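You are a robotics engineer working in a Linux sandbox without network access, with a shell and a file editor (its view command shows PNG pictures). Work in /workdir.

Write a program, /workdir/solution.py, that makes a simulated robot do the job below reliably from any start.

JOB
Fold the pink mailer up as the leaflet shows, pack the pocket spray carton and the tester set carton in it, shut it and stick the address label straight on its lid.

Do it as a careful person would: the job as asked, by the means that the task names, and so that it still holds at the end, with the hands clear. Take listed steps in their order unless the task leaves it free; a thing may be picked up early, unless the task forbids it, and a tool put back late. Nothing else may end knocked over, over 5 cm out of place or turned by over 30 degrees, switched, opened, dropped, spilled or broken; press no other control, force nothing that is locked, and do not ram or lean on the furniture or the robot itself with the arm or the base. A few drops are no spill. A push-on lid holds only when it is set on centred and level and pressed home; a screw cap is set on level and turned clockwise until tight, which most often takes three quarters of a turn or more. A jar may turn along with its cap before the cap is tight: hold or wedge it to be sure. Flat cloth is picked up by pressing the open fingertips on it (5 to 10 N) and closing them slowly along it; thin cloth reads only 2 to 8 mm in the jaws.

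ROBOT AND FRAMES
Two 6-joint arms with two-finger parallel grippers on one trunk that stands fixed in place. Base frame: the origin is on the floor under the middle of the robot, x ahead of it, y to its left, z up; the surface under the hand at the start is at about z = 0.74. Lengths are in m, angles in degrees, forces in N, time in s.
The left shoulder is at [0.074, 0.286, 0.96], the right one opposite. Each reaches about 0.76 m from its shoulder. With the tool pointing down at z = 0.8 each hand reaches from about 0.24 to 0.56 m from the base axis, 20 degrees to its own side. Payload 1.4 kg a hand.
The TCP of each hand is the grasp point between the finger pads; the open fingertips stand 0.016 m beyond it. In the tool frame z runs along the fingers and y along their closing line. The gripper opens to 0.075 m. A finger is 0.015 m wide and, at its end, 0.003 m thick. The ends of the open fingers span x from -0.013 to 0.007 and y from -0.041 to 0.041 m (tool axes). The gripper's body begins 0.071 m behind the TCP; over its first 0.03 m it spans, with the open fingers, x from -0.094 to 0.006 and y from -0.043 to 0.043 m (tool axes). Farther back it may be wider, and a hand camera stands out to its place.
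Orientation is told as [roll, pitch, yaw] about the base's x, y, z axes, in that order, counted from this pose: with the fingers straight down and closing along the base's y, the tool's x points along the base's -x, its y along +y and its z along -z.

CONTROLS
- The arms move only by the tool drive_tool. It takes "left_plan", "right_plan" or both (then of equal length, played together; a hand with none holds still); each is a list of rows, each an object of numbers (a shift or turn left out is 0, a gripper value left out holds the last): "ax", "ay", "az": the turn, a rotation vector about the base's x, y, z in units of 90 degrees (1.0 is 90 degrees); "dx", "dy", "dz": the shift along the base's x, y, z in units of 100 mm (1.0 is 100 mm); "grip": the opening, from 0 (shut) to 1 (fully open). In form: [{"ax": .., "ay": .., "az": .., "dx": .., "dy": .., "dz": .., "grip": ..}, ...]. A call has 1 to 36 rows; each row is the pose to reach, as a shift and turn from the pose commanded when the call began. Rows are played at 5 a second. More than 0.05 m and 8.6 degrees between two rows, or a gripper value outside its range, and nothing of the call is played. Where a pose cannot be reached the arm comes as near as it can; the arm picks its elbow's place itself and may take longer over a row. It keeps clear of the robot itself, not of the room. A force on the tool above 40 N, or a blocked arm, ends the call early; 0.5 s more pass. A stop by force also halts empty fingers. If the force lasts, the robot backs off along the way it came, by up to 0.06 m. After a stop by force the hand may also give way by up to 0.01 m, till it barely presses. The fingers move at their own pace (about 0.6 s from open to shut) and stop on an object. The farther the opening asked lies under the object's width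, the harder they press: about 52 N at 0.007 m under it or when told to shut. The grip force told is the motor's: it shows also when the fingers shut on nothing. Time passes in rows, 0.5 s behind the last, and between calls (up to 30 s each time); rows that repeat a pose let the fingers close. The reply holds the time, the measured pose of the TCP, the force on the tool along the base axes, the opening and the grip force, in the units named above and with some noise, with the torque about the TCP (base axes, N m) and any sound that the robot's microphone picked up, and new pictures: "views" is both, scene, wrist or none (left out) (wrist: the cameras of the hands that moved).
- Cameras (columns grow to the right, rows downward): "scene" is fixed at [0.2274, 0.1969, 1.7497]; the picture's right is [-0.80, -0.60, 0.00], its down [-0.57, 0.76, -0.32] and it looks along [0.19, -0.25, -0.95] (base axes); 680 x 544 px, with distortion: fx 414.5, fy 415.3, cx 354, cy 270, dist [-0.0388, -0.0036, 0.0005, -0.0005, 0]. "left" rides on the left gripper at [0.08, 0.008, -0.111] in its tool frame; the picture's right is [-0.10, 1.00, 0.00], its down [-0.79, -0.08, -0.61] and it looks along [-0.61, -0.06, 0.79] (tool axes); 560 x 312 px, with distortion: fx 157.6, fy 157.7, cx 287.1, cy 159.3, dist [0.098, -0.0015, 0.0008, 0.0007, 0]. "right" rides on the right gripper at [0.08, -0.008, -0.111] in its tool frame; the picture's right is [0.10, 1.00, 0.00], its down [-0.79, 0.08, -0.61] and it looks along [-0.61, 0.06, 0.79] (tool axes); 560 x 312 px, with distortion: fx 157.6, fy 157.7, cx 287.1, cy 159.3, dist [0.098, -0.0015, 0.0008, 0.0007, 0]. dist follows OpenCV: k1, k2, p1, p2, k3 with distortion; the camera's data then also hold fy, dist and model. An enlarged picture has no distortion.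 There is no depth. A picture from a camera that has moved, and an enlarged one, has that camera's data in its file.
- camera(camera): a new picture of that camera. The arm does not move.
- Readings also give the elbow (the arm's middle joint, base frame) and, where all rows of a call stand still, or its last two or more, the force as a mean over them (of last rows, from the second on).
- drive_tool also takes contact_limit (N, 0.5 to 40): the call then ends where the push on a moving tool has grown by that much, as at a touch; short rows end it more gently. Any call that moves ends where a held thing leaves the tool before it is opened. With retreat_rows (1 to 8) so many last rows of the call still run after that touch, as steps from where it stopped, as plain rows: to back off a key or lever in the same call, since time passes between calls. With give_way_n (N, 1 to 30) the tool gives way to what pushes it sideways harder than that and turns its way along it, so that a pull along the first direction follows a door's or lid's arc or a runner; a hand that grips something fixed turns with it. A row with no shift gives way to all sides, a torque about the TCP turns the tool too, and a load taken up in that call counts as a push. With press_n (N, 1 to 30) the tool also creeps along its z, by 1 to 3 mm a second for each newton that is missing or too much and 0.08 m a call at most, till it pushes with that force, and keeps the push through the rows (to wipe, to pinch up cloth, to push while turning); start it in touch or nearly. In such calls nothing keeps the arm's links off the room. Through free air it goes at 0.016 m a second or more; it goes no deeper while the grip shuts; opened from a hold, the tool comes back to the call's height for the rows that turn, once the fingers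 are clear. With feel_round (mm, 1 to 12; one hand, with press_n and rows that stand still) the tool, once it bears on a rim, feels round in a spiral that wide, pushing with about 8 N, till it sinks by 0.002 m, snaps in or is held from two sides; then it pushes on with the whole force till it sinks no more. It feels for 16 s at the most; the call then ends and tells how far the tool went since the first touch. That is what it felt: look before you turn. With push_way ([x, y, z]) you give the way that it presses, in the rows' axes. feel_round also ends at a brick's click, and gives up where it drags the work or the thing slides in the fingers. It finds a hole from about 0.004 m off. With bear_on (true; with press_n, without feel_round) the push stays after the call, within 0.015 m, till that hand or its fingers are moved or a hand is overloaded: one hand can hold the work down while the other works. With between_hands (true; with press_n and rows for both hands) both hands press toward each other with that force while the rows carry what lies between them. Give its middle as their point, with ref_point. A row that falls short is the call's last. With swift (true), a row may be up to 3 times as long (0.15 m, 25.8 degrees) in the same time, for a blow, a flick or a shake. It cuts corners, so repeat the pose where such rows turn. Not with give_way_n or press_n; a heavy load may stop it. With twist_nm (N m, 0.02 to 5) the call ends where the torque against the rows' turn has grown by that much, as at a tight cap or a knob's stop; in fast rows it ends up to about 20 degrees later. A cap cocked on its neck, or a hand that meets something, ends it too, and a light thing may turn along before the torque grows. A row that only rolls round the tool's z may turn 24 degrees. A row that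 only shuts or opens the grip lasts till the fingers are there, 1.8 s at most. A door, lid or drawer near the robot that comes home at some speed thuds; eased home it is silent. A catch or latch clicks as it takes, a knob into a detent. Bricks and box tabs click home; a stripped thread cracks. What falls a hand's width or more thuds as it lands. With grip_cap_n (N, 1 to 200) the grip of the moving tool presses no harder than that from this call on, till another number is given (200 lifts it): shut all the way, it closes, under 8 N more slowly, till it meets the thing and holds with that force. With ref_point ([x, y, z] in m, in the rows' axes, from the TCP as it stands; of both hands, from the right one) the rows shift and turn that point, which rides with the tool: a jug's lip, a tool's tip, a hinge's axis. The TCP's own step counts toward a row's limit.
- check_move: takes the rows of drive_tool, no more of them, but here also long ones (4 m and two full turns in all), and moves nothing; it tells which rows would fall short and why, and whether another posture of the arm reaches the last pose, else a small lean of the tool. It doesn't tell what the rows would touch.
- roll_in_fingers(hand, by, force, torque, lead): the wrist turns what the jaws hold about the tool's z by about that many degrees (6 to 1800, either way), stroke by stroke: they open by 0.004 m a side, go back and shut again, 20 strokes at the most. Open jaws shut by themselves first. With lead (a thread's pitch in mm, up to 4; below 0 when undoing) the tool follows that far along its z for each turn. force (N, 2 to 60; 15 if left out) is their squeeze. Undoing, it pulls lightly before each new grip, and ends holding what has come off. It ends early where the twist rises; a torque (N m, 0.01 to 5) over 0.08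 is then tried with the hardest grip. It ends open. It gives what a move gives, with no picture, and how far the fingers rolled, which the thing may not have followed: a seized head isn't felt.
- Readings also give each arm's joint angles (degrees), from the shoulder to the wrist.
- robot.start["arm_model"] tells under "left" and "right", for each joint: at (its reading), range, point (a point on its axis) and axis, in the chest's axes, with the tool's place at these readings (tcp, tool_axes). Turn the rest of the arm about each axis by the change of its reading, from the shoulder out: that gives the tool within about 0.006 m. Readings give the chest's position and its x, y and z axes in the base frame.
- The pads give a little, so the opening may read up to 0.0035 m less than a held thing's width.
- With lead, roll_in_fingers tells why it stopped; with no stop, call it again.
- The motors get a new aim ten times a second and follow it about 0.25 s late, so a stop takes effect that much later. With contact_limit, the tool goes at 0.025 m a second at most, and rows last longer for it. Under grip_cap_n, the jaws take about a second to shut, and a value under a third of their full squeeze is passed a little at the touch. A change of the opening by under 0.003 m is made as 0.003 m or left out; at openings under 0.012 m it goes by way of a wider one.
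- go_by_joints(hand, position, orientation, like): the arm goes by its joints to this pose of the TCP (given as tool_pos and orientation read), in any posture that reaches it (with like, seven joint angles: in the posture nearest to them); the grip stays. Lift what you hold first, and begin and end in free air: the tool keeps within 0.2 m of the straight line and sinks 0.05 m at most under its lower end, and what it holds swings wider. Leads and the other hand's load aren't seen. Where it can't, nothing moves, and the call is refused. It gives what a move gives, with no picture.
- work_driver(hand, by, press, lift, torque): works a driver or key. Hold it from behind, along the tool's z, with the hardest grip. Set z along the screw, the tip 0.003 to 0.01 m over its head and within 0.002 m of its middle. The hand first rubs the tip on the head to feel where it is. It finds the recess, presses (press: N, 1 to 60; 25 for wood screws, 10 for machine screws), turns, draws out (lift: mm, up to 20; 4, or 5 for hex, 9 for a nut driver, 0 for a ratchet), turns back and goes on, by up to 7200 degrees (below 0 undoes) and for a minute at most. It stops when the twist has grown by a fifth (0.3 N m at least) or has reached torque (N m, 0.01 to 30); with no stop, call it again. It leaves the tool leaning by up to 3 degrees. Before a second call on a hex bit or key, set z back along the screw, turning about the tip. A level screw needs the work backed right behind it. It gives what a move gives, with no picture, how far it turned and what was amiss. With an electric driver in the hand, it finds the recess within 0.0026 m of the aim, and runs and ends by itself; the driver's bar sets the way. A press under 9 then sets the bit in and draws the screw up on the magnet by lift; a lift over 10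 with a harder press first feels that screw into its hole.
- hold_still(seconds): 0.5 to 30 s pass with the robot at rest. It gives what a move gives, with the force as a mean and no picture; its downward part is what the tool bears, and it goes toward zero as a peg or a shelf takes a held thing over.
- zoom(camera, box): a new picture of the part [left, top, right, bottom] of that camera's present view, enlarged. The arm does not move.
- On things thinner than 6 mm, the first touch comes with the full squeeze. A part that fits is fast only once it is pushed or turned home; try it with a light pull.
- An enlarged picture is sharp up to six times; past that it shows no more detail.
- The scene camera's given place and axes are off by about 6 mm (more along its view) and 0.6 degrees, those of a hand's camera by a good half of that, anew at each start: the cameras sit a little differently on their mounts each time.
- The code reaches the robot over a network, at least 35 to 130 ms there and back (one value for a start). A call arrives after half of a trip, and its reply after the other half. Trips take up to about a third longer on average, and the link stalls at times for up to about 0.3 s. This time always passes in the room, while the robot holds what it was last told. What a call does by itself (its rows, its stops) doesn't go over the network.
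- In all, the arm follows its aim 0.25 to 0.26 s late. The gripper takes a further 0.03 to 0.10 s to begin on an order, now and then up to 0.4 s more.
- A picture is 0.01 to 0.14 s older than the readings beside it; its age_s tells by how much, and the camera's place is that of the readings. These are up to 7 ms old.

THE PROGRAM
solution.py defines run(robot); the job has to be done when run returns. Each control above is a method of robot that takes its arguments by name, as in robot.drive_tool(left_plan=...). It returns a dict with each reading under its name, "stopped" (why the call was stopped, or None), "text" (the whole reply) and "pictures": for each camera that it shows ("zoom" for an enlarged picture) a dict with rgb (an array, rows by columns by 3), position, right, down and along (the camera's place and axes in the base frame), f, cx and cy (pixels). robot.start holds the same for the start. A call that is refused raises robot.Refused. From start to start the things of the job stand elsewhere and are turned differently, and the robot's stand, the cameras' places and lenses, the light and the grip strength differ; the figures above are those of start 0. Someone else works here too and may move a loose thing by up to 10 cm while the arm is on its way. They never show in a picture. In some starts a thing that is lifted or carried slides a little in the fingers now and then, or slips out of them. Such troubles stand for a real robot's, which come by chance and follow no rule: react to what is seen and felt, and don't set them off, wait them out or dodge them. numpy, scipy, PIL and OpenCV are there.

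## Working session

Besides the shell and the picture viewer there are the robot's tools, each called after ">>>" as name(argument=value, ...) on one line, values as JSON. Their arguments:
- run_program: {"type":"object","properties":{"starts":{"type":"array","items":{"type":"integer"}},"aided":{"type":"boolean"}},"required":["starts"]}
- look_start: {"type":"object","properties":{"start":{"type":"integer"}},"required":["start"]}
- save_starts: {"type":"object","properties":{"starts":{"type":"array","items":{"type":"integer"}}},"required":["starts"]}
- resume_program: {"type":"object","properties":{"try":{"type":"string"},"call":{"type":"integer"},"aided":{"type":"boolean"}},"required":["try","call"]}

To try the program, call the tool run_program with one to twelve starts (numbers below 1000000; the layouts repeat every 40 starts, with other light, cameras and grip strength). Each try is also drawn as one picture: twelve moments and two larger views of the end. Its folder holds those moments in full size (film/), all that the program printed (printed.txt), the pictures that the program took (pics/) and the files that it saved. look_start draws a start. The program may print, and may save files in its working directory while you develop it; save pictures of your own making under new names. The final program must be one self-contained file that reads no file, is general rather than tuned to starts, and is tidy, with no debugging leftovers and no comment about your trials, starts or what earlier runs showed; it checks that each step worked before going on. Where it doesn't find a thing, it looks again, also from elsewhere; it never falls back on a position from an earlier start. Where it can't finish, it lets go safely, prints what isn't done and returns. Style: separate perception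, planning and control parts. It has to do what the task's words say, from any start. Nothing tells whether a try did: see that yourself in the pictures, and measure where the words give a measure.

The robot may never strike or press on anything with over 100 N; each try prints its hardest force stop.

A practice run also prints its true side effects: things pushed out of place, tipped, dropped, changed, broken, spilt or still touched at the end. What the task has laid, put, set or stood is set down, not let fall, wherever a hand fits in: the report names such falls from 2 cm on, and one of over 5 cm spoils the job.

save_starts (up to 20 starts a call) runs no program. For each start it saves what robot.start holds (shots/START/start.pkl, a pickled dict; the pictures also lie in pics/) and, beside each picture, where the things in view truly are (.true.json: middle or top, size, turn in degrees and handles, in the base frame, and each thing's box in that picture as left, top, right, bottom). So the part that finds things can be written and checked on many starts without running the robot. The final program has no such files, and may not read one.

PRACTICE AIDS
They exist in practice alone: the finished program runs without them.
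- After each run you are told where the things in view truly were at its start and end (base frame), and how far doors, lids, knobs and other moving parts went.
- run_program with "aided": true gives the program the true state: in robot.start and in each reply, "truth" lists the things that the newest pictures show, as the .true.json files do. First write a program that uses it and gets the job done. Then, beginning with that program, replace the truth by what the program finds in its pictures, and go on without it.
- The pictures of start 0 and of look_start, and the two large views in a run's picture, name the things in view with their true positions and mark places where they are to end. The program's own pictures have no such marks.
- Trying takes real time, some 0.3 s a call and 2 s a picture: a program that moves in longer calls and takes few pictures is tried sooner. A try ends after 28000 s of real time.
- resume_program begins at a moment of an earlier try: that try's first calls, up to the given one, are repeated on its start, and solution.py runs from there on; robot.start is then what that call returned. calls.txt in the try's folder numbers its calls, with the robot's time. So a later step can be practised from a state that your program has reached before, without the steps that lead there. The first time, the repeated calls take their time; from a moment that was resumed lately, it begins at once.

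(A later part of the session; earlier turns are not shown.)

```bash
cd /workdir && cat src/g_ctrl.py; cat src/f_places.py
```

```text
# ============================================================== control

ROWS_PER_SECOND = 5
ROWS_PER_CALL = 36
JOINT_STIFFNESS = vec(80, 80, 80, 10, 10, 10)
JOINT_FRICTION = vec(0.3, 0.5, 0.35, 0.25, 0.15, 0.08)
UNSEEN_GIVE = 0.1
MOST_GIVE = 15
TURN_SPEED = 36
SHORTFALL = 0.035


class Arm:
    """One arm: what its motors read, what it was told, and how far both are from the truth."""

    def __init__(self, hand):
        self.hand = hand
        self.offsets = np.zeros(6)
        self.mount = np.zeros(6)
        self.sag = np.zeros(6)
        self.reading = self.gap = self.command = self.aim = None

    def update(self, reply):
        hand = self.hand
        angles = Rotation.from_euler('xyz', reply[hand + '_orientation'], degrees=True)
        self.reading = pose(vec(*reply[hand + '_tool_pos']) * 1000, angles.as_matrix() @ DOWN)
        self.gap = reply[hand + '_finger_gap'] * 1000

    def relax(self):
        """Take the measured pose as the commanded one, as the robot does after a stop."""
        self.command = self.reading
        self.aim = Stop(self.tool, self.aim.gap if self.aim else min(self.gap, FULL_GAP))

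    def recalibrate(self, offsets, mount):
        self.offsets, self.mount = offsets, mount
        self.aim = Stop(self.shifted(self.command, offsets - self.sag), self.aim.gap)

    def learn_sag(self, rate=0.6):
        """In free air, what the joints lag behind their aim is made up for from now on."""
        if joint_room(self.hand, self.reading) > 2:
            self.sag = np.clip(self.sag + rate * self.give, -2, 2)

    def shifted(self, tool, offsets):
        joints = joints_for(self.hand, tool)
        return tool_pose(self.hand, joints + offsets) @ inverse(tool_pose(self.hand, joints)) @ tool

    @property
    def give(self):
        """How far the joints lie behind their command because of a load."""
        return joints_for(self.hand, self.command) - joints_for(self.hand, self.reading) - self.sag

    @property
    def tool(self):
        return self.shifted(self.reading, self.offsets - UNSEEN_GIVE * self.give)

    @property
    def tip(self):
        return apply(self.tool, TIP)

    @property
    def lag(self):
        """How far the fingertips are from where they were sent."""
        return apply(self.aim.tool, TIP) - self.tip

    @property
    def load(self):
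        """The force that the fingertips exert, from how far the soft joints give way."""
        torques = JOINT_STIFFNESS * np.radians(self.give)
        slopes = tip_slopes(self.hand, joints_for(self.hand, self.reading)) / JOINT_FRICTION
        return np.linalg.lstsq(slopes.T, torques / JOINT_FRICTION, rcond=None)[0]

    def push_for(self, shift):
        """The added force that moves the fingertips by `shift` under an unchanged load."""
        slopes = tip_slopes(self.hand, joints_for(self.hand, self.reading))
        return np.linalg.solve(slopes / JOINT_STIFFNESS @ slopes.T, shift / 1000)

    def command_for(self, stop):
        give = 0
        if stop.push.any():
            slopes = tip_slopes(self.hand, joints_for(self.hand, stop.tool))
            give = np.degrees(stop.push @ slopes / JOINT_STIFFNESS) * (1 + UNSEEN_GIVE)
            give /= max(1, np.linalg.norm(give) / MOST_GIVE)
        return self.shifted(stop.tool, give + self.sag - self.offsets)

    def legs(self, stops, least=None):
        """For each stop, the stops that lead there, one for each row and no fewer than `least` says."""
        here, legs = self.aim, []
        for stop, fewest in zip(stops, least or [1] * len(stops)):
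            rows = []
            there = stop.but(tool=here.tool if stop.tool is None else stop.tool,
                             gap=here.gap if stop.gap is None else stop.gap)
            start, end = apply(here.tool, TIP), apply(there.tool, TIP)
            swing = turn_of(there.tool[:3, :3] @ here.tool[:3, :3].T)
            first, last = self.command_for(here), self.command_for(there)
            count = int(np.ceil(max(
                ROWS_PER_SECOND * np.linalg.norm(end - start) / there.speed,
                ROWS_PER_SECOND * np.linalg.norm(swing) / TURN_SPEED,
                np.linalg.norm(there.push - here.push) / 3,
                np.linalg.norm((last - first)[:3, 3]) / 42,
                np.linalg.norm(turn_of(last[:3, :3] @ first[:3, :3].T)) / 7.8, fewest) - 0.01))
            for part in np.arange(1, count + 1) / count:
                rows.append(Stop(
                    tip_at(start + (end - start) * part, turn(swing * part) @ here.tool[:3, :3]),
                    here.gap + (there.gap - here.gap) * part,
                    here.push + (there.push - here.push) * part))
            legs.append(rows + rows[-1:] * round(there.rest * ROWS_PER_SECOND))
            here = there
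        return legs

    def plan(self, rows):
        """The rows as drive_tool takes them."""
        keys = ('dx', 'dy', 'dz', 'ax', 'ay', 'az', 'grip')
        plan = []
        for row in rows:
            command = self.command_for(row)
            plan.append(dict(zip(keys, map(float, (
                *(command - self.command)[:3, 3] / 100,
                *turn_of(command[:3, :3] @ self.command[:3, :3].T) / 90,
                np.clip(row.gap / FULL_GAP, 0, 1))))))
        return plan


class Rig:
    """Both arms and the cameras, in true millimetres."""

    def __init__(self, robot):
        self.robot = robot
        self.arms = {hand: Arm(hand) for hand in HANDS}
        self.scene_place = vec(*robot.start['pictures']['scene']['position']) * 1000
        self.scene_error = np.eye(4)
        self.gains = {camera: white_balance(picture['rgb'])
                      for camera, picture in robot.start['pictures'].items()}
        self.heard = ''
        self.take(robot.start)
        for arm in self.arms.values():
            arm.relax()

    def __getitem__(self, hand):
        return self.arms[hand]

    def take(self, reply):
        for hand, arm in self.arms.items():
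            if hand + '_tool_pos' in reply:
                arm.update(reply)
        self.heard += reply['text']
        return reply

    def move(self, ways, in_step=False, resumes=6, **options):
        """Play each hand's stops, `in_step` stop by stop; False if that was cut short."""
        least = None
        if in_step:
            least = [max(map(len, pair)) for pair in zip(*(self[hand].legs(ways[hand]) for hand in HANDS))]
        rows = {hand: sum(self[hand].legs(stops, least), []) for hand, stops in ways.items()}
        count = max(map(len, rows.values()))
        rows = {hand: way + way[-1:] * (count - len(way)) for hand, way in rows.items()}
        for first in range(0, count, ROWS_PER_CALL):
            plans = {hand + '_plan': self[hand].plan(way[first:first + ROWS_PER_CALL])
                     for hand, way in rows.items()}
            try:
                reply = self.take(self.robot.drive_tool(**plans, **options))
            except self.robot.Refused:
                return False
            text, stopped = reply['text'], reply['stopped']
            cut = re.search(r'(?:stopped in|the arm can:) row (\d+)', stopped or text)
            played = min(count, first + (int(cut[1]) if cut else ROWS_PER_CALL))
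            for hand, way in rows.items():
                self[hand].aim, self[hand].command = way[played - 1], self[hand].command_for(way[played - 1])
            if cut or stopped:
                rest = {hand: rows.get(hand, [])[played:] or [arm.aim] for hand, arm in self.arms.items()}
                for hand, arm in self.arms.items():
                    if stopped or hand + ' hand out of reach' in text:
                        arm.relax()
                short = max(map(float, re.findall(r'short by ([\d.]+) m', text)), default=0)
                if not stopped and played == count:
                    return short < SHORTFALL
                harmless = 'held thing left' in stopped if stopped else short < SHORTFALL
                return harmless and resumes > 0 and self.move(rest, resumes=resumes - 1, **options)
        return True

    def can_follow(self, hand, stops):
        """Whether the robot would let the hand go through these stops."""
        picked = stops[::-(len(stops) // ROWS_PER_CALL + 1)][::-1]
        with suppress(self.robot.Refused):
            return 'fall short' not in self.robot.check_move(**{hand + '_plan': self[hand].plan(picked)})['text']

    def wait(self, seconds):
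        self.take(self.robot.hold_still(seconds=seconds))

    def view(self, camera, box=None):
        """A new picture, placed where its camera truly is as far as that is known."""
        if box is None:
            picture = self.robot.camera(camera=camera)['pictures'][camera]
        else:
            picture = self.robot.zoom(camera=camera, box=[int(b) for b in box])['pictures']['zoom']
        return self.placed(camera, picture)

    def placed(self, camera, picture):
        view = View(picture, self.gains[camera])
        if camera == 'scene':
            view.frame = self.scene_error @ view.told
        else:
            arm = self[camera]
            view.hand, view.reading, view.gap = camera, arm.reading, arm.gap
            view.frame = camera_place(view, arm.tool, arm.mount)
        for hand, arm in self.arms.items():
            centres, radii = arm_balls(hand, arm.tool[None], hand_balls(arm.gap))
            view.hide_behind(centres[0], radii)
        return view

    def place_again(self, view):
        """Put an earlier picture where the newest calibration says that it was taken."""
        if view.hand:
            arm = self[view.hand]
            view.frame = camera_place(view, arm.shifted(view.reading, arm.offsets), arm.mount)
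        else:
            view.frame = self.scene_error @ view.told


# ============================================================== planning: places on the table

WALLS_UP = {'front': 86, 'back': 82}
BASE_CORNERS = PANELS['base'].outline
BEST_SPOT = vec(400, -10)


def side_folded(hand):
    return {name + MARK[hand]: 90 for name in ('front ear', 'back ear', 'outer', 'top', 'inner')}


TRAY = {'front': 90, 'back': 90, **side_folded('right'), **side_folded('left')}
SHUT = {**TRAY, 'lid': 90, 'tuck': 90, 'wing+': 90, 'wing-': 90}


def thinned(balls, cell=16):
    return balls[np.unique(np.round(balls / cell), axis=0, return_index=True)[1]]


def shortfall(have, want, unit_of_cost):
    return (np.maximum(want - have, 0) / unit_of_cost) ** 2


def candidate_places(facing):
    return np.array([flat_pose(x, y, facing + yaw) for yaw in (0, -8, 8, -16, 16)
                     for x in range(315, 511, 15) for y in range(-180, 181, 15)])


class Stage:
    """The room that the mailer in one state and the hands' ways on it take up, in its axes."""

    def __init__(self, facing, folds, ways, carried=BASE_CORNERS):
        self.facing, self.carried, self.tools = facing, carried, {}
        card = MAILER.points('edge', np.eye(4), folds)
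        self.card, self.hands = thinned(np.c_[card, np.zeros(len(card))]), np.zeros((0, 4))
        for hand, way in ways.items():
            self.tools[hand] = np.array([stop.tool for stop in way])
            for stop in way:
                balls = np.vstack([GUARD_BALL, hand_balls(stop.gap)])
                self.hands = np.vstack([self.hands, np.c_[apply(stop.tool, balls[:, :3]), balls[:, 3]]])
        self.hands = thinned(self.hands[self.hands[:, 2] - self.hands[:, 3] < 135])
        low = self.hands[(self.hands[:, 3] < GUARD_BALL[3]) & (self.hands[:, 2] - self.hands[:, 3] < 90)]
        self.balls = np.vstack([self.card, low])

    @staticmethod
    def clearance(block, bases, balls):
        return (block.distance(apply(bases, balls[:, :3])) - balls[:, 3]).min(-1, initial=500)

    def costs(self, bases, table, places):
        """How ill each of a stack of poses suits the stage, by cause."""
        costs = {'edge': shortfall(table.inset(apply(bases, self.carried)).min(-1), 12, 4),
                 'back': shortfall(self.clearance(table, bases, self.card), 20, 5),
                 'trunk': shortfall(self.clearance(TRUNK, bases, self.hands), 28, 3)
                 + shortfall(self.clearance(TRUNK, bases, self.card), -15, 12)}
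        for hand, tools in self.tools.items():
            costs[hand] = shortfall(joint_room(hand, bases[:, None] @ tools).min(-1), 12, 2.5)
        for name, place in places.items():
            near = shortfall(self.clearance(thing_block(name, place), bases, self.balls), 22, 5)
            costs[name] = np.minimum(near, 14) if name in CARTONS else near
        return costs

    def rating(self, bases, table, places):
        """All costs together, with that of lying far from the middle or turned aside."""
        askew = wrap(np.degrees(np.arctan2(bases[:, 1, 0], bases[:, 0, 0])) - self.facing)
        return (sum(self.costs(bases, table, places).values()) + (askew / 8) ** 2
                + (np.linalg.norm(bases[:, :2, 3] - BEST_SPOT, axis=1) / 70) ** 2)

    def best_place(self, table, places):
        bases = candidate_places(self.facing)
        return bases[self.rating(bases, table, places).argmin()]

    def swept(self, bases):
        """The balls in the room that are low enough to meet a carton."""
        low = self.balls[self.balls[:, 2] - self.balls[:, 3] < 28]
        return thinned(np.c_[apply(bases, low[:, :3]).reshape(-1, 3), np.tile(low[:, 3], len(bases))], 10)


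def side_stage(hand):
    """One hand folds the ears and the double wall on its side while the other holds the mailer."""
    holder, (scoop, lifts) = OTHER[hand], scoop_way(hand)
    holds = pinch_way(holder, 'front', WALLS_UP) + pinch_way(holder, 'lid', WALLS_UP) * (hand == 'right')
    return Stage(LID_AWAY, {**WALLS_UP, **(side_folded('right') if hand == 'left' else {})}, {
        holder: holds + [holds[-1].moved(UP * lifts[0])],
        hand: ear_way(hand, 'front') + ear_way(hand, 'back') + scoop + roll_way(hand) + click_way(hand)})


def wall_stage():
    under, bend = front_wall_way()
    left = (sum(prise_way(), []) + back_wall_way() + pinch_way('left', 'lid', WALLS_UP)
            + tilt_way(WALLS_UP) + hold_down_way('left') + pinch_way('left', 'front', WALLS_UP))
    return Stage(LID_LEFT, {}, {'left': left, 'right': hold_down_way('right') + under + bend},
                 np.vstack([BASE_CORNERS * (0.8, 1, 1), (0, TUCK_END + 5, 0)]))


def lid_stage(hand, grip=None):
    """Both hands fold the wings, `hand` shuts the lid and the right one lays the label."""
    ways = {each: pinch_way(each, 'tuck', TRAY) + wing_way(each) for each in HANDS}
    ways[hand] += tuck_way(hand) + lid_way(hand, {'tuck': 42})
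    if grip:
        ways['right'] += [stop.placed(LABEL_SPOT) for stop in grip.lay_way()]
    return Stage(LID_AWAY, TRAY, ways)


def plan_label(table, label, bases):
    """The grip that best takes the label and lays it on the mailer at one of these poses.

    Gives the grips with their costs at each pose."""
    options = []
    for flip in (-1, 1):
        for askew in range(-60, 61, 15):
            def taking(slope):
                grip = LabelGrip(slope, askew, flip)
                tools = label @ np.array([stop.tool for stop in grip.take_way() + grip.peel_way()])
                trunk = Room('right', hand_balls(40), []).clearances(tools).min()
                return (shortfall(joint_room('right', tools).min(), 10, 2.5) + shortfall(trunk, 15, 4)
                        + ((slope - 58) / 8) ** 2 + (askew / 25) ** 2), slope

            cost, slope = min(map(taking, range(40, 76, 5)))
            options.append((cost, LabelGrip(slope, askew, flip)))
    rated = []
    for cost, grip in sorted(options, key=lambda option: option[0])[:8]:
        stage = Stage(LID_AWAY, SHUT, {'right': [stop.placed(LABEL_SPOT) for stop in grip.lay_way()]})
        rated.append((grip, cost + sum(stage.costs(bases, table, {'label': label}).values())))
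    return rated


def plan_finish(table, label):
    """Which hand shuts the lid and how the label is gripped, so that one place suits both."""
    bases = candidate_places(LID_AWAY)
    shutting = {hand: lid_stage(hand).rating(bases, table, {'label': label}) + 2 * (hand == 'right')
                for hand in HANDS}
    options = [((shutting[hand] + costs).min(), hand, grip)
               for grip, costs in plan_label(table, label, bases) for hand in HANDS]
    return min(options, key=lambda option: option[0])[1:]


def plan_slide(stage, start, goal, table, places):
    """Poses on a way over the table from start to goal that keeps the stage clear of things."""
    swing = wrap(yaw_of(goal) - yaw_of(start))
    count = int(max(abs(swing) / 8, np.linalg.norm((goal - start)[:2, 3]) / 20)) + 7
    parts = np.linspace(0, 1, count)
    yaws = yaw_of(start) + swing * np.interp(range(count), (2, count - 3), (0, 1))
    line = start[:2, 3] + parts[:, None] * (goal - start)[:2, 3]
    asides = level_grid((-135, -135), (136, 136), 15, 0).reshape(-1, 3)[:, :2]
    moves = (np.linalg.norm(asides[:, None] - asides, axis=2) / 16) ** 2
    total, came_from = np.where(asides.any(1), np.inf, 0), []
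    for place, yaw in zip(line[1:], yaws[1:]):
        bases = np.repeat(flat_pose(*place, yaw)[None], len(asides), 0)
        bases[:, :2, 3] += asides
        came_from.append((total + moves).argmin(1))
        total = (total + moves).min(1) + sum(stage.costs(bases, table, places).values())
    chosen = [len(asides) // 2]
    for step in came_from[::-1]:
        chosen.insert(0, step[chosen[0]])
    way = line + asides[chosen]
    way[1:-1] = (way[:-2] + 2 * way[1:-1] + way[2:]) / 4
    return np.array([flat_pose(*place, yaw) for place, yaw in zip(way, yaws)])


def in_the_way(name, place, swept):
    return (thing_block(name, place).distance(swept[:, :3]) - swept[:, 3]).min() < 6


def plan_parking(room, name, table, places, swept):
    """A pose for a carton clear of what will be swept, from which it can be packed later."""
    outline = np.vstack([face.edge for face in SHAPES[name].faces.values()])[::4]
    spots = np.array([flat_pose(x, y, yaw) for x in range(200, 640, 15) for y in range(-150, 450, 15)
                      for yaw in range(0, 180, 30)])
    spots = spots[(table.inset(apply(spots, outline * 0.8)).min(1) > 0)]
    points = apply(spots, outline)
    spans, nearest = cKDTree(swept[:, :2]).query(points[..., :2], 3)
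    clearance = (spans - swept[nearest, 3]).min((1, 2))
    clearance[cKDTree(swept[:, :2]).query(spots[:, :2, 3])[0] < 35] = -50
    for block in [table] + [thing_block(other, place) for other, place in places.items() if other != name]:
        clearance = np.minimum(clearance, block.distance(points).min(1) - 8)
    merit = (np.minimum(clearance, 20) + np.minimum(clearance, 50) / 5
             - np.linalg.norm(spots[:, :2, 3] - (330, 330), axis=1) / 40)
    box = packed_place(name, flat_pose(*BEST_SPOT, LID_AWAY))
    for spot in spots[np.argsort(-merit)[:150]]:
        if (plan_carry(room, name, places[name], spot)[0] > 0 and plan_carry(room, name, spot, box)[0] > 0):
            return spot
    raise Failure('there is no room to put a carton aside')


def pressing_tools(hand, points):
    """Tool poses for pressing on points of the table; they tilt ahead to reach far ones."""
    far = np.linalg.norm((points - SHOULDER * (1, SIDE[hand], 1))[..., :2], axis=-1)
    poses = np.array([tip_at(vec(0, 0, 0), lean(hand, 22, forward)) for forward in range(31)])
    tools = poses[np.clip((far - 400) / 6, 0, 30).astype(int)]
    tools[..., :3, 3] += points
    return tools


def plan_drag(path, table, blocks):
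    """Each hand's poses as it presses on the flat blank, for as much of a path as both can follow."""
    grid = level_grid((-180, -80), (181, 241), 20, CARD + 1).reshape(-1, 3)
    ring = np.c_[arc((0, 0), 24, 0, 315, 8), np.zeros(8)]
    spots = grid[np.all([np.any([face.holds(grid + step + 0.01) for face in MAILER.faces.values()], 0)
                         for step in ring], 0)]
    points, tools, room = apply(path, spots), {}, {}
    for hand in HANDS:
        tools[hand] = pressing_tools(hand, points)
        clearances = Room(hand, hand_balls(0), blocks).clearances(tools[hand].reshape(-1, 4, 4))
        clearance = np.minimum(clearances.min(1), clearances[:, -1] - 25)
        room[hand] = np.min([joint_room(hand, tools[hand]) - 6, clearance.reshape(points.shape[:2]) / 2 - 6,
                             table.inset(points) / 2 - 8], 0)
    beside = points[:, :, None, 1] - points[:, None, :, 1]
    ease = np.minimum(np.minimum(room['left'][:, :, None], room['right'][:, None, :]), (beside - 90) / 4)
    ease = np.minimum.accumulate(ease, 0)
    span = np.linalg.norm(spots[:, None] - spots, axis=2)
    off_centre = np.linalg.norm((spots[:, None] + spots) / 2 - (0, 41, 0), axis=2)
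    steps = (ease > 0).sum(0) * (span > 150)
    score = steps + np.minimum(span, 260) / 30 - off_centre / 60 + np.clip(ease[-1], 0, 10) / 10
    pair = np.unravel_index(np.where(steps > 2, score, -99).argmax(), score.shape)
    require(steps[pair] > 2, 'the blank lies out of reach')
    return {hand: tools[hand][:steps[pair], spot] for hand, spot in zip(HANDS, pair)}


def plan_look(room, target, inward, forward=10, yaw=0):
    """A pose from which the hand's camera has a point in view, as near the given lean as there is room."""
    options = [(abs(more) / 15 + abs(ahead) / 10 + abs(distance - 115) / 25,
                lean(room.hand, inward + more, forward + ahead, yaw), distance)
               for more in (0, -15, 15, -30) for ahead in (0, -10, 12, 24) for distance in (115, 85, 150, 200)]
    tools = np.array([tip_at(target - rotation[:, 2] * distance, rotation) for _, rotation, distance in options])
    costs = (shortfall(room.clearances(tools).min(1), 22, 4) + shortfall(joint_room(room.hand, tools), 10, 2)
             + [option[0] for option in options])
    return tools[costs.argmin()]
```

```bash
cd /workdir && cat src/f_moves.py
```

```text
# ============================================================== planning: the folds
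# These ways are lists of stops in the mailer's axes.

LID_LEFT, LID_AWAY = 0.0, -90.0
LANDING = 14
UPRIGHT = {'front': 89, 'back': 89}
GRIPS = {'front': ('front', 45, 38, 40), 'lid': ('lid', 50, 80, 40), 'tuck': ('tuck', 38, 10, 30)}


class Hinge:
    """A place on a crease, from which points are named by radius and angle."""

    def __init__(self, name, station=0.0, folds=UPRIGHT):
        panel = PANELS[name]
        frame = panel_frames(np.eye(4), folds)[panel.parent]
        self.origin = apply(frame, panel.pivot + abs(panel.axis) * station)
        self.up = frame[:3, 2]
        self.out = frame[:3, :3] @ np.cross(UP, panel.axis)

    def ray(self, angle):
        return self.out * cosd(angle) + self.up * sind(angle)

    def at(self, radius, angle, behind=0.0):
        """The point on the flap when folded to `angle`, or so far off its outer face."""
        return self.origin + radius * self.ray(angle) + behind * self.ray(angle - 90)

    def press(self, radius, angle, rotation, moment=0.0, behind=4.0, **more):
        """Shut fingertips that push the flap to `angle` against its crease's moment (N mm)."""
        return touch(self.at(radius, angle, behind), rotation,
                     push=self.ray(angle + 90) * moment / radius, **{'speed': 70, **more})


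def stance(hand, inward=0.0, forward=0.0, yaw=0.0, facing=LID_AWAY):
    """A lean of the tool in the axes of a mailer that faces a given way."""
    return turn((0, 0, -facing)) @ lean(hand, inward, forward, yaw)


def touch(point, rotation, gap=0.0, across=0.0, **more):
    return Stop(tip_at(point, rotation, across), gap, **more)


def press_on(point, rotation, force):
    """Come down gently on a point and push."""
    down = touch(point, rotation, speed=LANDING)
    return [down.moved(UP * 14), down, down.but(push=UP * -force)]


def pinch_way(hand, place, folds):
    """Take the front wall, the lid or the tuck flap where it stands, and hold its wall upright."""
    crease, station, radius, inward = GRIPS[place]
    upright = {'front': 90, 'back': 90, 'lid': folds.get('lid', 0) * (place == 'lid')}

    def grip(state, gap, forward=0, **more):
        point = Hinge(crease, -SIDE[hand] * station, state).at(radius, state.get(crease, 0))
        rotation = turn((state.get('lid', 0) * (state is upright), 0, 0)) @ stance(hand, inward, forward, -90)
        return touch(point, rotation, gap, **more)

    around = grip(folds, 40 if place == 'front' else 60, speed=80)
    away = UP * {'front': 45, 'lid': 90, 'tuck': 60}[place]
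    return [grip(folds, around.gap, 8 * (place != 'front')).moved(away), around, grip(upright, 30, speed=60),
            grip(upright, 0, rest=0.4), grip(upright, 0, push=UP * -5)]


def prise_way():
    """Lift the tuck flap's edge with a finger's pad and pinch it; then the stops that swing the lid up."""
    hinge, edge = Hinge('back'), TUCK_END - HALF_V

    def pad(radius, angle, inward, outward=0.0, onward=0.0, gap=40, **more):
        return touch(hinge.at(radius, angle), stance('left', inward, facing=LID_LEFT), gap, gap / 2,
                     push=hinge.ray(angle) * outward + hinge.ray(angle + 90) * onward, **{'speed': 50, **more})

    outside, bite = pad(edge + 9, 0, 6, speed=LANDING), edge - 25
    return [outside.moved(UP * 14), outside, pad(edge + 9, 0, 6, 0, -3), pad(edge, 0, 6, -7, -3, speed=20),
            pad(edge, 0, 6, -6), pad(edge, 6, 6, -5, 1), pad(edge, 12, 14, -5, 1), pad(edge - 4, 14, 40, -4, 1),
            pad(edge - 12, 15, 62, -2, 1), pad(bite, 16, 68), pad(bite, 18, 68, gap=0, rest=0.6)], [
        *(pad(bite, angle, 94 - angle, 2.5, 0.6, 0, speed=80) for angle in (26, 37, 48)),
        pad(bite, 60, 36, 2.5, 0.6, 0, speed=80, rest=2), pad(bite, 42, 50, gap=0, speed=100),
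        pad(bite, 24, 66, gap=0, speed=100), pad(bite, 18, 66, rest=0.4), pad(edge + 25, 15, 66, speed=100)]


def back_wall_way():
    """Slip under the raised lid and bend the back wall well beyond upright."""
    hinge = Hinge('back')

    def tip(radius, angle, inward, moment=140, **more):
        return hinge.press(radius, angle, stance('left', inward, facing=LID_LEFT), moment, **more)

    rise = [tip(*spot, speed=100) for spot in (
        (240, 12, 52, 0), (232, 5, 48, 0), (198, 5, 48, 0), (180, 20, 56), (160, 34, 64), (125, 48, 68),
        (85, 62, 66), (52, 76, 58), (46, 90, 55))]
    return [*rise, *(tip(46, angle, 50, speed=40) for angle in (100, 110, 120, 130)),
            tip(46, 140, 45, 200, speed=40), tip(46, 148, 43, 280, speed=40, rest=10), tip(46, 135, 45, 130),
            tip(46, 120, 50, 60), tip(46, 100, 50, 0), tip(46, 70, 50, 0), tip(80, 45, 50, 0)]


def hold_down_way(hand):
    """Press on the base while the other hand bends a wall."""
    if hand == 'right':
        return press_on(vec(0, -30, CARD + 1), stance(hand, 40, facing=LID_LEFT), 18)
    return press_on(vec(-50, 20, CARD + 1), stance(hand, -8, 32, facing=LID_LEFT), 15)


def tilt_way(folds):
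    """Lean the pinched lid back, so that the front wall's edge rises."""
    hinge, held = Hinge('back'), pinch_way('left', 'lid', folds)[-2]
    return [held.placed(about(hinge.origin, (to - 90, 0, 0))).but(push=hinge.ray(to) * -3, rest=0, speed=60)
            for to in np.linspace(90, folds['back'] - 36, 5)]


def front_wall_way():
    """The stops that slip the fingertips under the lifted front wall, and those that bend it."""
    hinge = Hinge('front', 35)

    def tip(radius, angle, inward=50, moment=150, **more):
        return hinge.press(radius, angle, stance('right', inward, facing=LID_LEFT), moment,
                           **{'speed': 40, **more})

    under = [tip(radius, 0, 40, 0, behind=-height) for radius, height in ((72, 24), (68, 3), (44, 3))]
    return under, [tip(44, 15, 42, 60), tip(45, 30, 46, 100), *(tip(45, angle) for angle in range(45, 136, 15)),
                   tip(45, 154, 44, 300, rest=12), tip(45, 135, 45, 100), tip(45, 120, 50, 50),
                   tip(45, 100, 50, 0), tip(45, 70, 50, 0), tip(90, 55, 50, 0, speed=100)]


def ear_way(hand, wall):
    """Push an ear round and far beyond its place, so that it springs back to just there."""
    back = wall == 'back'
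    hinge = Hinge(f'{wall} ear{MARK[hand]}', (HALF_V + 26) * (1 if back else -1))

    def tip(angle, moment=45, radius=36, behind=5, **more):
        part = np.clip(angle / 130, 0, 1)
        rotation = stance(hand, 45 + 17 * part, 35 * part if back else 12 - 5 * part)
        return hinge.press(radius, angle, rotation, moment, behind, **more).moved(UP * -8 * part)

    start = tip(0, 0, 38, 22)
    return [start.moved(UP * 45), start, tip(0, 0, 38), *map(tip, range(15, 136, 15)),
            tip(150, rest=8), *(tip(angle, 0) for angle in (130, 110, 90, 70)),
            tip(45, 0, 50).moved(UP * 40)]


def scoop_way(hand):
    """The fingertips go under the lifted side flap. Gives stops and the mailer's lift at each."""
    hinge = Hinge('outer' + MARK[hand], -13)
    lifts = [100, 100, *range(94, 3, -10)]
    radii = [148, *np.interp(lifts[1:], (4, 80, 100), (90, 100, 114))]
    angles = [-11, *np.interp(lifts[1:], (4, 100), (42, -15))]
    return [hinge.press(radius, angle, stance(hand, 55, 10 + angle / 5), behind=0).moved(UP * lift)
            for radius, angle, lift in zip(radii, angles, lifts)], lifts


def roll_way(hand, curled=False):
    """Raise the outer wall and roll the inner wall over the ears; the last stop squeezes both together."""
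    hinge = Hinge('outer' + MARK[hand], -13)

    def inner(inside, height, inward, gap, push=(0, 0), speed=40, **more):
        return touch(hinge.origin - hinge.out * inside + UP * height, stance(hand, inward, 28), gap,
                     -SIDE[hand] * gap / 2, push=UP * push[1] - hinge.out * push[0], speed=speed, **more)

    if curled:
        lead = [hinge.press(radius, angle, stance(hand, inward, 28), moment, gap=gap, across=SIDE[hand] * gap / 2)
                for radius, angle, inward, moment, gap in ((95, 28, 60, 0, 75), (42, 28, 60, 0, 75),
                                                           (42, 60, 56, 60, 75), (42, 90, 45, 120, 66))]
    else:
        lead = [hinge.press(70, 58, stance(hand, 55, 25), 90), hinge.press(45, 70, stance(hand, 55, 28), 90),
                hinge.press(45, 92, stance(hand, 50, 28), 150), inner(-4, 92, 45, 0, (2, 0), 70),
                inner(12, 94, 45, 0, (2.5, -0.5), 70), inner(28, 86, 35, 30, (2, -1.5), 50)]
    return lead + [inner(38, 66, 22, 54, (1, -2.5), rest=0.4), inner(36, 48, 15, 48, (0, -2.5), rest=0.4),
                   inner(30, 33, 8, 38, (0, -2), rest=0.4), inner(24, 24, 0, 29, (0, -1), rest=0.4),
                   inner(14, 22, 0, 18, speed=20, rest=0.4), inner(3, 22, 0, 0, speed=60, rest=1)]


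def click_way(hand):
    """Press on the double wall's top, which drives its tab home."""
    way = press_on(vec(-SIDE[hand] * (HALF_U - 3), -3, WALL + CARD), stance(hand, 12, 22, -70), 13)
    return way + [way[1], way[0].moved(UP * 20, speed=100)]


def wing_way(hand):
    hinge = Hinge('wing' + MARK[hand], LID_V + 60)

    def tip(angle, moment=70, radius=38, behind=5, **more):
        rotation = stance(hand, 60, 35 * np.clip(angle / 130, 0, 1))
        return hinge.press(radius, angle, rotation, moment, behind, **more)

    return [tip(0, 0, 75, 32), tip(0, 0, 38, 32), tip(0, 0), *map(tip, range(15, 151, 15)),
            tip(162, rest=8), *(tip(angle, 0) for angle in (140, 115, 90, 65)), tip(45, 0, 70)]


def tuck_way(hand):
    """Turn the pinched tuck flap about its crease, then let go of it."""
    held = pinch_way(hand, 'tuck', UPRIGHT)[-2]

    def flap(angle):
        lid = -max(0, angle - 50) / 2
        return panel_frames(np.eye(4), {'back': 90, 'lid': lid, 'tuck': angle})['tuck']

    def turned(angle, **more):
        return held.placed(flap(angle) @ inverse(flap(0))).but(**{'push': UP * -2, 'rest': 0, **more})

    free = turned(50, gap=36, push=(0, 0, 0), rest=0.6)
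    return [*map(turned, range(0, 81, 10)), turned(88, rest=6), turned(70), turned(50), free,
            free.moved(free.tool[:3, 2] * -60)]


def lid_way(hand, folds):
    """One finger leads the tuck flap in behind the front wall, the other presses the lid shut."""
    station, first, slack = -SIDE[hand] * 5, folds.get('lid', 0), folds['tuck']
    top = Hinge('lid', station)

    def straddle(lid, tuck, radius, forward, inward=0.0, onward=0.0, gap=None, behind=2.5):
        point = Hinge('tuck', station, {**UPRIGHT, 'lid': lid}).at(radius, tuck, behind)
        gap = gap or ((point - top.origin) @ top.ray(lid + 90) - 1) / cosd(lid - forward)
        spoke = unit(top.origin - point)
        return touch(point, stance(hand, 15, forward, -90), gap, -SIDE[hand] * gap / 2, speed=40,
                     push=spoke * inward + np.cross(spoke, (1, 0, 0)) * onward)

    def press(angle, gap, forward, force, **more):
        return touch(top.at(64, angle, 1.5), stance(hand, 15, forward, -90), gap,
                     SIDE[hand] * gap / 2, push=UP * -force, speed=30, **more)

    start = straddle(first, slack, 44, 10, gap=70, behind=22)
    return [start.moved(UP * 15), start, straddle(first, slack, 44, 10, gap=70),
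            straddle(first + 4, slack + 15, 42, 10, 1.5, 0.3, 70), straddle(first + 6, 78, 42, 8, 3.5, 0.4, 70),
            straddle(first + 8, 92, 40, 6, 3.7, 0.3, 60), straddle(first + 12, 104, 36, 6, 3.7, 0.6),
            straddle(28, 110, 35, 6, 3.2, 1.6), straddle(40, 112, 35, 8, 2, 2),
            *(straddle(lid, 112, 35, lid - 37, 1, 2) for lid in (50, 58, 65)),
            press(70, 56, 26, 2), press(76, 66, 20, 3), press(90, 70, 15, 5), press(90, 70, 15, 10, rest=8),
            press(90, 70, 15, 0), press(90, 70, 15, 0).moved(UP * 70, speed=100)]


# ============================================================== planning: the cartons

GRIP_DEPTH = 9.0


def carton_balls(name, held):
    """Balls in tool axes that fill a carton in the hand."""
    spots = [CARTONS[name] * (a, b, 1) / 2 - vec(a, b, 0) * 12 for a in (-1, 0, 1) for b in (-1, 1)]
    return np.c_[apply(inverse(held), spots), [14] * len(spots)]


def packed_place(name, base):
    """Where a carton is let go: just over the floor, or over the carton that went in first."""
    return base @ pose((0, -3, 13 if name == 'spray' else 24), turn((7, 0, 0)))


def plan_carry(room, name, start, goal):
    """How much room the best grip leaves, the tool in the carton's axes, and the goal either way round."""
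    options = []
    for spin in (0, 180):
        for tilt in (-12, 0, 12, 24, 36):
            held = tip_at(UP * (CARTONS[name][2] - GRIP_DEPTH), turn((0, 0, spin)) @ lean('left', 0, tilt))
            clearance = room.clearances((start @ held)[None]).min()
            for end in (goal, goal @ flat_shift((0, 0, 180))):
                tools = np.array([start @ held, end @ held])
                ease = min(joint_room(room.hand, np.vstack([tools, pose(UP * 50) @ tools])).min() - 4, clearance)
                options.append((min(ease, 12) - abs(tilt - 6) / 12, held, end))
    return max(options, key=lambda option: option[0])


# ============================================================== planning: the label

BITE = 13.0
LABEL_SPOT = pose((20, 0, WALL + CARD))


class LabelGrip:
    """A pinch on the label's free end by fingers that come `askew`; ways are in the label's axes."""

    LAYING_SLOPE = 48

    def __init__(self, slope, askew, flip):
        self.slope, self.askew, self.flip = slope, askew, flip
        z = vec(sind(askew), cosd(askew), 0)
        x = np.cross(UP, z) * flip
        self.axes = np.stack([x, np.cross(z, x), z], 1)

    def at(self, v, w, slope, gap=0.0, **more):
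        """The stop with the lower fingertip at this place and the label's end bent up by `slope`."""
        return touch(vec(0, v, w), turn((-slope, 0, 0)) @ self.axes, gap, -self.flip * gap / 2,
                     **{'speed': 30, **more})

    def take_way(self):
        end, slope = -LABEL[1] / 2, self.slope
        v, w = end + BITE * cosd(slope), -BITE * sind(slope)
        clear = self.at(v - 18, w - 3, slope, 40)
        return [clear.moved(UP * 40), clear, self.at(v, w, slope, 36), self.at(end + BITE - 2, -2, slope, 20),
                self.at(end + BITE, 2, slope, rest=0.8)]

    def peel_way(self):
        return [self.at(v, w, self.slope) for v, w in ((-20, 25), (-10, 50), (0, 85))]

    def label_balls(self):
        """Balls in tool axes that fill the label in the jaws."""
        spots = [(u, v, 0) for u in (-20, 20) for v in (25, 55)]
        return np.c_[apply(inverse(self.at(0, 0, 0).tool), spots), [14] * len(spots)]

    def lay_way(self, free=LABEL[1] - BITE):
        """Set the far edge down, lower the rest about it and slip out from under the near end."""
        def hinged(angle, lift=0):
            return self.at(LABEL[1] / 2 - free * cosd(angle), free * sind(angle) + lift, self.LAYING_SLOPE)

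        end = LABEL[1] / 2 - free
        return [hinged(50, 25), hinged(50, 5), *map(hinged, (40, 25, 10, 4)),
                self.at(end, 4, self.LAYING_SLOPE, 24, rest=1), self.at(-55, 4, self.LAYING_SLOPE, 24),
                self.at(-75, 30, self.LAYING_SLOPE, 24)]


def smooth_way():
    """Press the label down spot by spot, from its far end on."""
    way = []
    for v in (30, 10, -10, -32):
        above, down, pressed = press_on(apply(LABEL_SPOT, (0, v, 1)), stance('right', 0, 15), 7)
        way += [stop.but(gap=34) for stop in (above, down, pressed.but(rest=0.6), down, above.but(speed=60))]
    return way
```

```bash
cd /workdir && ls runs/078_start7 runs/078_start7/film && cat src/e_plan.py | sed -n 1,101p && cat dev/dry.py dev/ed.py dev/env.py dev/off.py
```

```text
runs/078_start7:
calls.txt
film
film.png
pics
printed.txt
s18.pkl
s19.pkl
s20.pkl
s21.pkl
s22.pkl
s23.pkl
s24.pkl
snaps.png
solution.py
view0353.pkl
view0361.pkl
view0369.pkl
view0378.pkl
view0386.pkl
view0394.pkl
view0402.pkl
view0406.pkl
view0417.pkl
view0423.pkl
view0437.pkl

runs/078_start7/film:
00_539s.png
01_568s.png
02_634s.png
03_654s.png
04_685s.png
05_708s.png
06_738s.png
07_761s.png
08_788s.png
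09_822s.png
10_863s.png
11_886s.png


# ============================================================== planning: room to move

MARGIN = 22.0
GUARD_BALL = (-44, 0, -75, 58)


class Block:
    """A box in the room; `frame` is at its middle."""

    def __init__(self, frame, size):
        self.frame, self.size = frame, vec(*size)

    @classmethod
    def standing(cls, place, size):
        return cls(place @ pose(UP * size[2] / 2), size)

    def distance(self, points):
        beyond = abs(apply(inverse(self.frame), points)) - self.size / 2
        return np.linalg.norm(np.maximum(beyond, 0), axis=-1) + np.minimum(beyond.max(-1), 0)


TABLE_TOP = Block(pose((500, 0, TABLE - 200)), (3000, 3000, 400))
TRUNK = Block(pose((0, 0, 660)), (320, 1200, 390))


def mailer_blocks(base, folds):
    blocks = []
    for name, frame in panel_frames(base, folds).items():
        low, high = PANELS[name].outline.min(0), PANELS[name].outline.max(0)
        blocks.append(Block(frame @ pose((low + high) / 2), high - low + UP * CARD))
    return blocks


def thing_block(name, place):
    """A carton's block, or for the label that of its feeder."""
    if name == 'label':
        return Block.standing(place @ pose((0, FEEDER_BEHIND_LABEL, -FEEDER[2])), FEEDER)
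    return Block.standing(place, CARTONS[name])


class Room:
    """What one arm must keep clear of: blocks, the robot's trunk and the other arm."""

    def __init__(self, hand, on_hand, blocks, other=None):
        self.hand, self.blocks, self.other = hand, blocks, other
        self.on_hand = np.vstack([GUARD_BALL, on_hand])

    def clearances(self, tools):
        """For each pose of a stack, the distance to each thing; the trunk comes last."""
        centres, radii = arm_balls(self.hand, tools, self.on_hand)
        found = [(block.distance(centres[:, 1:]) - radii[1:]).min(1) for block in self.blocks]
        if self.other:
            spans = np.linalg.norm(centres[:, :, None] - self.other[0][0], axis=-1)
            found.append((spans - radii[:, None] - self.other[1]).min((1, 2)))
        found.append((TRUNK.distance(centres) - radii).min(1))
        return np.stack(found, 1)


def by_joints(hand, corners):
    """Tool poses close together on straight lines in joint space through the corners."""
    joints = [corners[0]]
    for start, end in zip(corners, corners[1:]):
        tips = apply(tool_pose(hand, [start, end]), TIP)
        count = int(max(abs(end - start).max() / 6.5, np.linalg.norm(tips[1] - tips[0]) / 32)) + 1
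        joints += list(np.linspace(start, end, count + 1)[1:])
    return tool_pose(hand, joints)


def ways_out(hand, tool, height):
    """Joint-space corners of a few ways from a pose up to a height over the table."""
    tip, ways = apply(tool, TIP), []
    for aside in (vec(0, 0, 0), tool[:3, 2] * -60, vec(-70, 0, 0), vec(-20, SIDE[hand] * 100, 0)):
        rise = max(0.0, TABLE + height - tip[2] - aside[2])
        shifts = [aside + UP * rise * part for part in np.linspace(0, 1, int(rise / 55) + 2)]
        joints = joints_for(hand, np.array([pose(shift) @ tool for shift in shifts]))
        corners = [joints_for(hand, tool), *within_range(joints, 5)]
        ways.append([corner for k, corner in enumerate(corners)
                     if k == 0 or abs(corner - corners[k - 1]).max() > 0.01])
    return ways


def plan_travel(room, start, goal):
    """Paths of tool poses from start to goal, the clear and short ones first."""
    hand, options = room.hand, []
    ends = room.clearances(np.array([start, goal]))
    for height in (0, 60, 110, 180, 260):
        for out in ways_out(hand, start, height):
            for back in ways_out(hand, goal, height):
                path = by_joints(hand, out + back[::-1])
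                steps = np.linalg.norm(np.diff(apply(path, [TIP, WRIST]), axis=0), axis=2).max(1)
                gone = np.append(0, np.cumsum(steps))[:, None]
                needed = np.minimum(np.minimum(ends[0] + gone / 6, ends[1] + (gone[-1] - gone) / 6),
                                    MARGIN) - 3
                lacks = np.maximum(needed - room.clearances(path), 0).max(0)
                lack = lacks.max() + 3 * lacks[-1]
                options.append((lack * 200 + gone[-1, 0], lack, path[1:]))
        if sum(lack == 0 for _, lack, _ in options) >= 3:
            break
    return [path for _, _, path in sorted(options, key=lambda option: option[0])]
exec(open('/workdir/dev/state.py').read())
import time, sys
from multiprocessing import Pool
class Dry(Job):
    def __init__(s,base,t,pl): s.base,s.table,s.places,s.folds=base,t,dict(pl),{}; s.o=''; s.dr=[]
    def stand_clear(s): pass
    def insist(s,f,*a): return f(*a)
    def put_aside(s,name,swept):
        p=plan_parking(s.carton_room(name),name,s.table,s.places,swept); s.places[name]=p
        s.o+=f' {name[:2]}>{P(p)}c{(thing_block(name,p).distance(swept[:,:3])-swept[:,3]).min():.0f}'
    def to(s,stage,mover,col):
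        path=s.route(stage,mover)
        if path is not None:
            c=mover.costs(path,s.table,s.places); s.o+=' ~'+','.join(f'{k[:2]}{v[2:].max():.0f}' for k,v in c.items() if v[2:].max()>8)
            if not mover.tools:
                p=path; n=0
                while len(p)>2: k=len(plan_drag(p,s.table,s.obstacles())['left']); p=p[k-1:]; n+=1
                s.o+=f'x{n}'
            s.base=path[-1]
        s.o+=P(s.base)+','.join(f'{k[:2]}{v[0]:.0f}' for k,v in stage.costs(s.base[None],s.table,s.places).items() if v[0]>4)
        s.dr.append((apply(s.base,stage.card[stage.card[:,2]<20,:3]),col))
def one(s):
    d=Dry(*offline(s)); t0=time.time()
    try:
        d.to(wall_stage(),Stage(LID_LEFT, {}, {}, np.array([(0, 41, 0)]) + BASE_CORNERS / 2),(255,0,0)); d.folds=dict(WALLS_UP)
        d.to(side_stage('right'),Stage(-90,d.folds,{'left':pinch_way('left','front',90)[-1:]}),(0,0,255)); d.folds.update(side_folded('right'))
        d.to(side_stage('left'),Stage(-90,d.folds,{'right':pinch_way('right','front',90)[-1:]}),(0,160,0)); d.folds=dict(TRAY)
        d.o+=' E'+','.join(f'{plan_carry(d.carton_room(n),n,d.places[n],packed_place(n,d.base))[0]:.0f}' for n in CARTONS)
        h,g=plan_finish(d.table,d.places['label']); st=lid_stage(h,g); b=st.best_place(d.table,{'label':d.places['label']})
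        d.o+=f' {h[0]}L{g.slope},{g.askew},{g.flip}{P(b)}'+','.join(f'{k[:2]}{v[0]:.0f}' for k,v in st.costs(b[None],d.table,{'label':d.places['label']}).items() if v[0]>3)
    except Failure as e: d.o+=' FAIL '+str(e)
    return f'{s:2d}{d.o} {time.time()-t0:.0f}s',chart(d.table,d.places,d.dr)
with Pool(2) as p: R=p.map(one,[int(a) for a in sys.argv[1:]] or [s for s in range(20) if s!=13],1)
print('\n'.join(r[0] for r in R)); montage([r[1] for r in R if r[1] is not None],1320)
def sub(f,a,b):
    f='/workdir/src/'+f if '/' not in f else f
    s=open(f).read(); assert s.count(a)==1,(f,a,s.count(a)); open(f,'w').write(s.replace(a,b))
def cut(f,a,b,new=''):
    """replace from marker a up to marker b (None: end of file)"""
    f='/workdir/src/'+f if '/' not in f else f
    s=open(f).read(); assert s.count(a)==1,(f,a,s.count(a)); i=s.index(a); j=len(s) if b is None else s.index(b,i+1)
    open(f,'w').write(s[:i]+new+s[j:])
def add(f,new): open('/workdir/src/'+f,'a').write(new)
import glob
exec(''.join(open(f).read() for f in sorted(glob.glob('/workdir/src/*.py'))))
np.set_printoptions(precision=1, suppress=True, linewidth=220)
"""offline loading of a run's pictures"""
exec(open('/workdir/dev/env.py').read())
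import json, pickle, re, os
def load(run, name):
    d = json.load(open(f'/workdir/runs/{run}/pics/{name}.json')); d['rgb'] = cv2.imread(f'/workdir/runs/{run}/pics/{name}.png')[..., ::-1]
    return d
class FakeRobot:
    def __init__(s, run):
        s.start = pickle.load(open(f'/workdir/shots/{int(run.split("start")[1]) % 40}/start.pkl', 'rb'))
def views(run):
    rig = Rig(FakeRobot(run)); on = {h: inverse(rig[h].reading) @ View(load(run, '000_' + h)).told for h in HANDS}
    out = []; last = 'scene'
    for f in sorted(glob.glob(f'/workdir/runs/{run}/pics/*.png')):
        n = os.path.basename(f)[:-4]
        if n.startswith('000'): continue
        v = View(load(run, n)); v.name = n; cam = n[4:]
        if cam == 'zoom': cam = 'scene' if v.told[2, 3] > 1500 else last
        if cam != 'scene': v.hand = last = cam; v.reading = v.told @ inverse(on[cam]); v.gap = 75
        out.append(v)
    return rig, out
def place(rig, v):
    v.frame = rig.scene_error @ v.told if not v.hand else camera_place(v, rig[v.hand].shifted(v.reading, rig[v.hand].offsets), rig[v.hand].mount)
def montage(ims, width=1200, name='/tmp/m.png'):
    rows, row = [], []
    for im in ims:
        if row and sum(i.shape[1] for i in row) + im.shape[1] > width: rows.append(row); row = []
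        row.append(im)
    rows = [np.hstack([np.pad(i, ((0, max(j.shape[0] for j in r) - i.shape[0]), (0, 0), (0, 0))) for i in r]) for r in rows + [row]]; w = max(r.shape[1] for r in rows)
    cv2.imwrite(name, np.vstack([np.pad(r, ((0, 0), (0, w - r.shape[1]), (0, 0))) for r in rows])[..., ::-1])
def dots(v, px, col=(255, 255, 0), im=None):
    im = np.ascontiguousarray(v.rgb).copy() if im is None else im
    for p in px[v.contains(px)]: im[int(round(p[1])), int(round(p[0]))] = col
    return im
```

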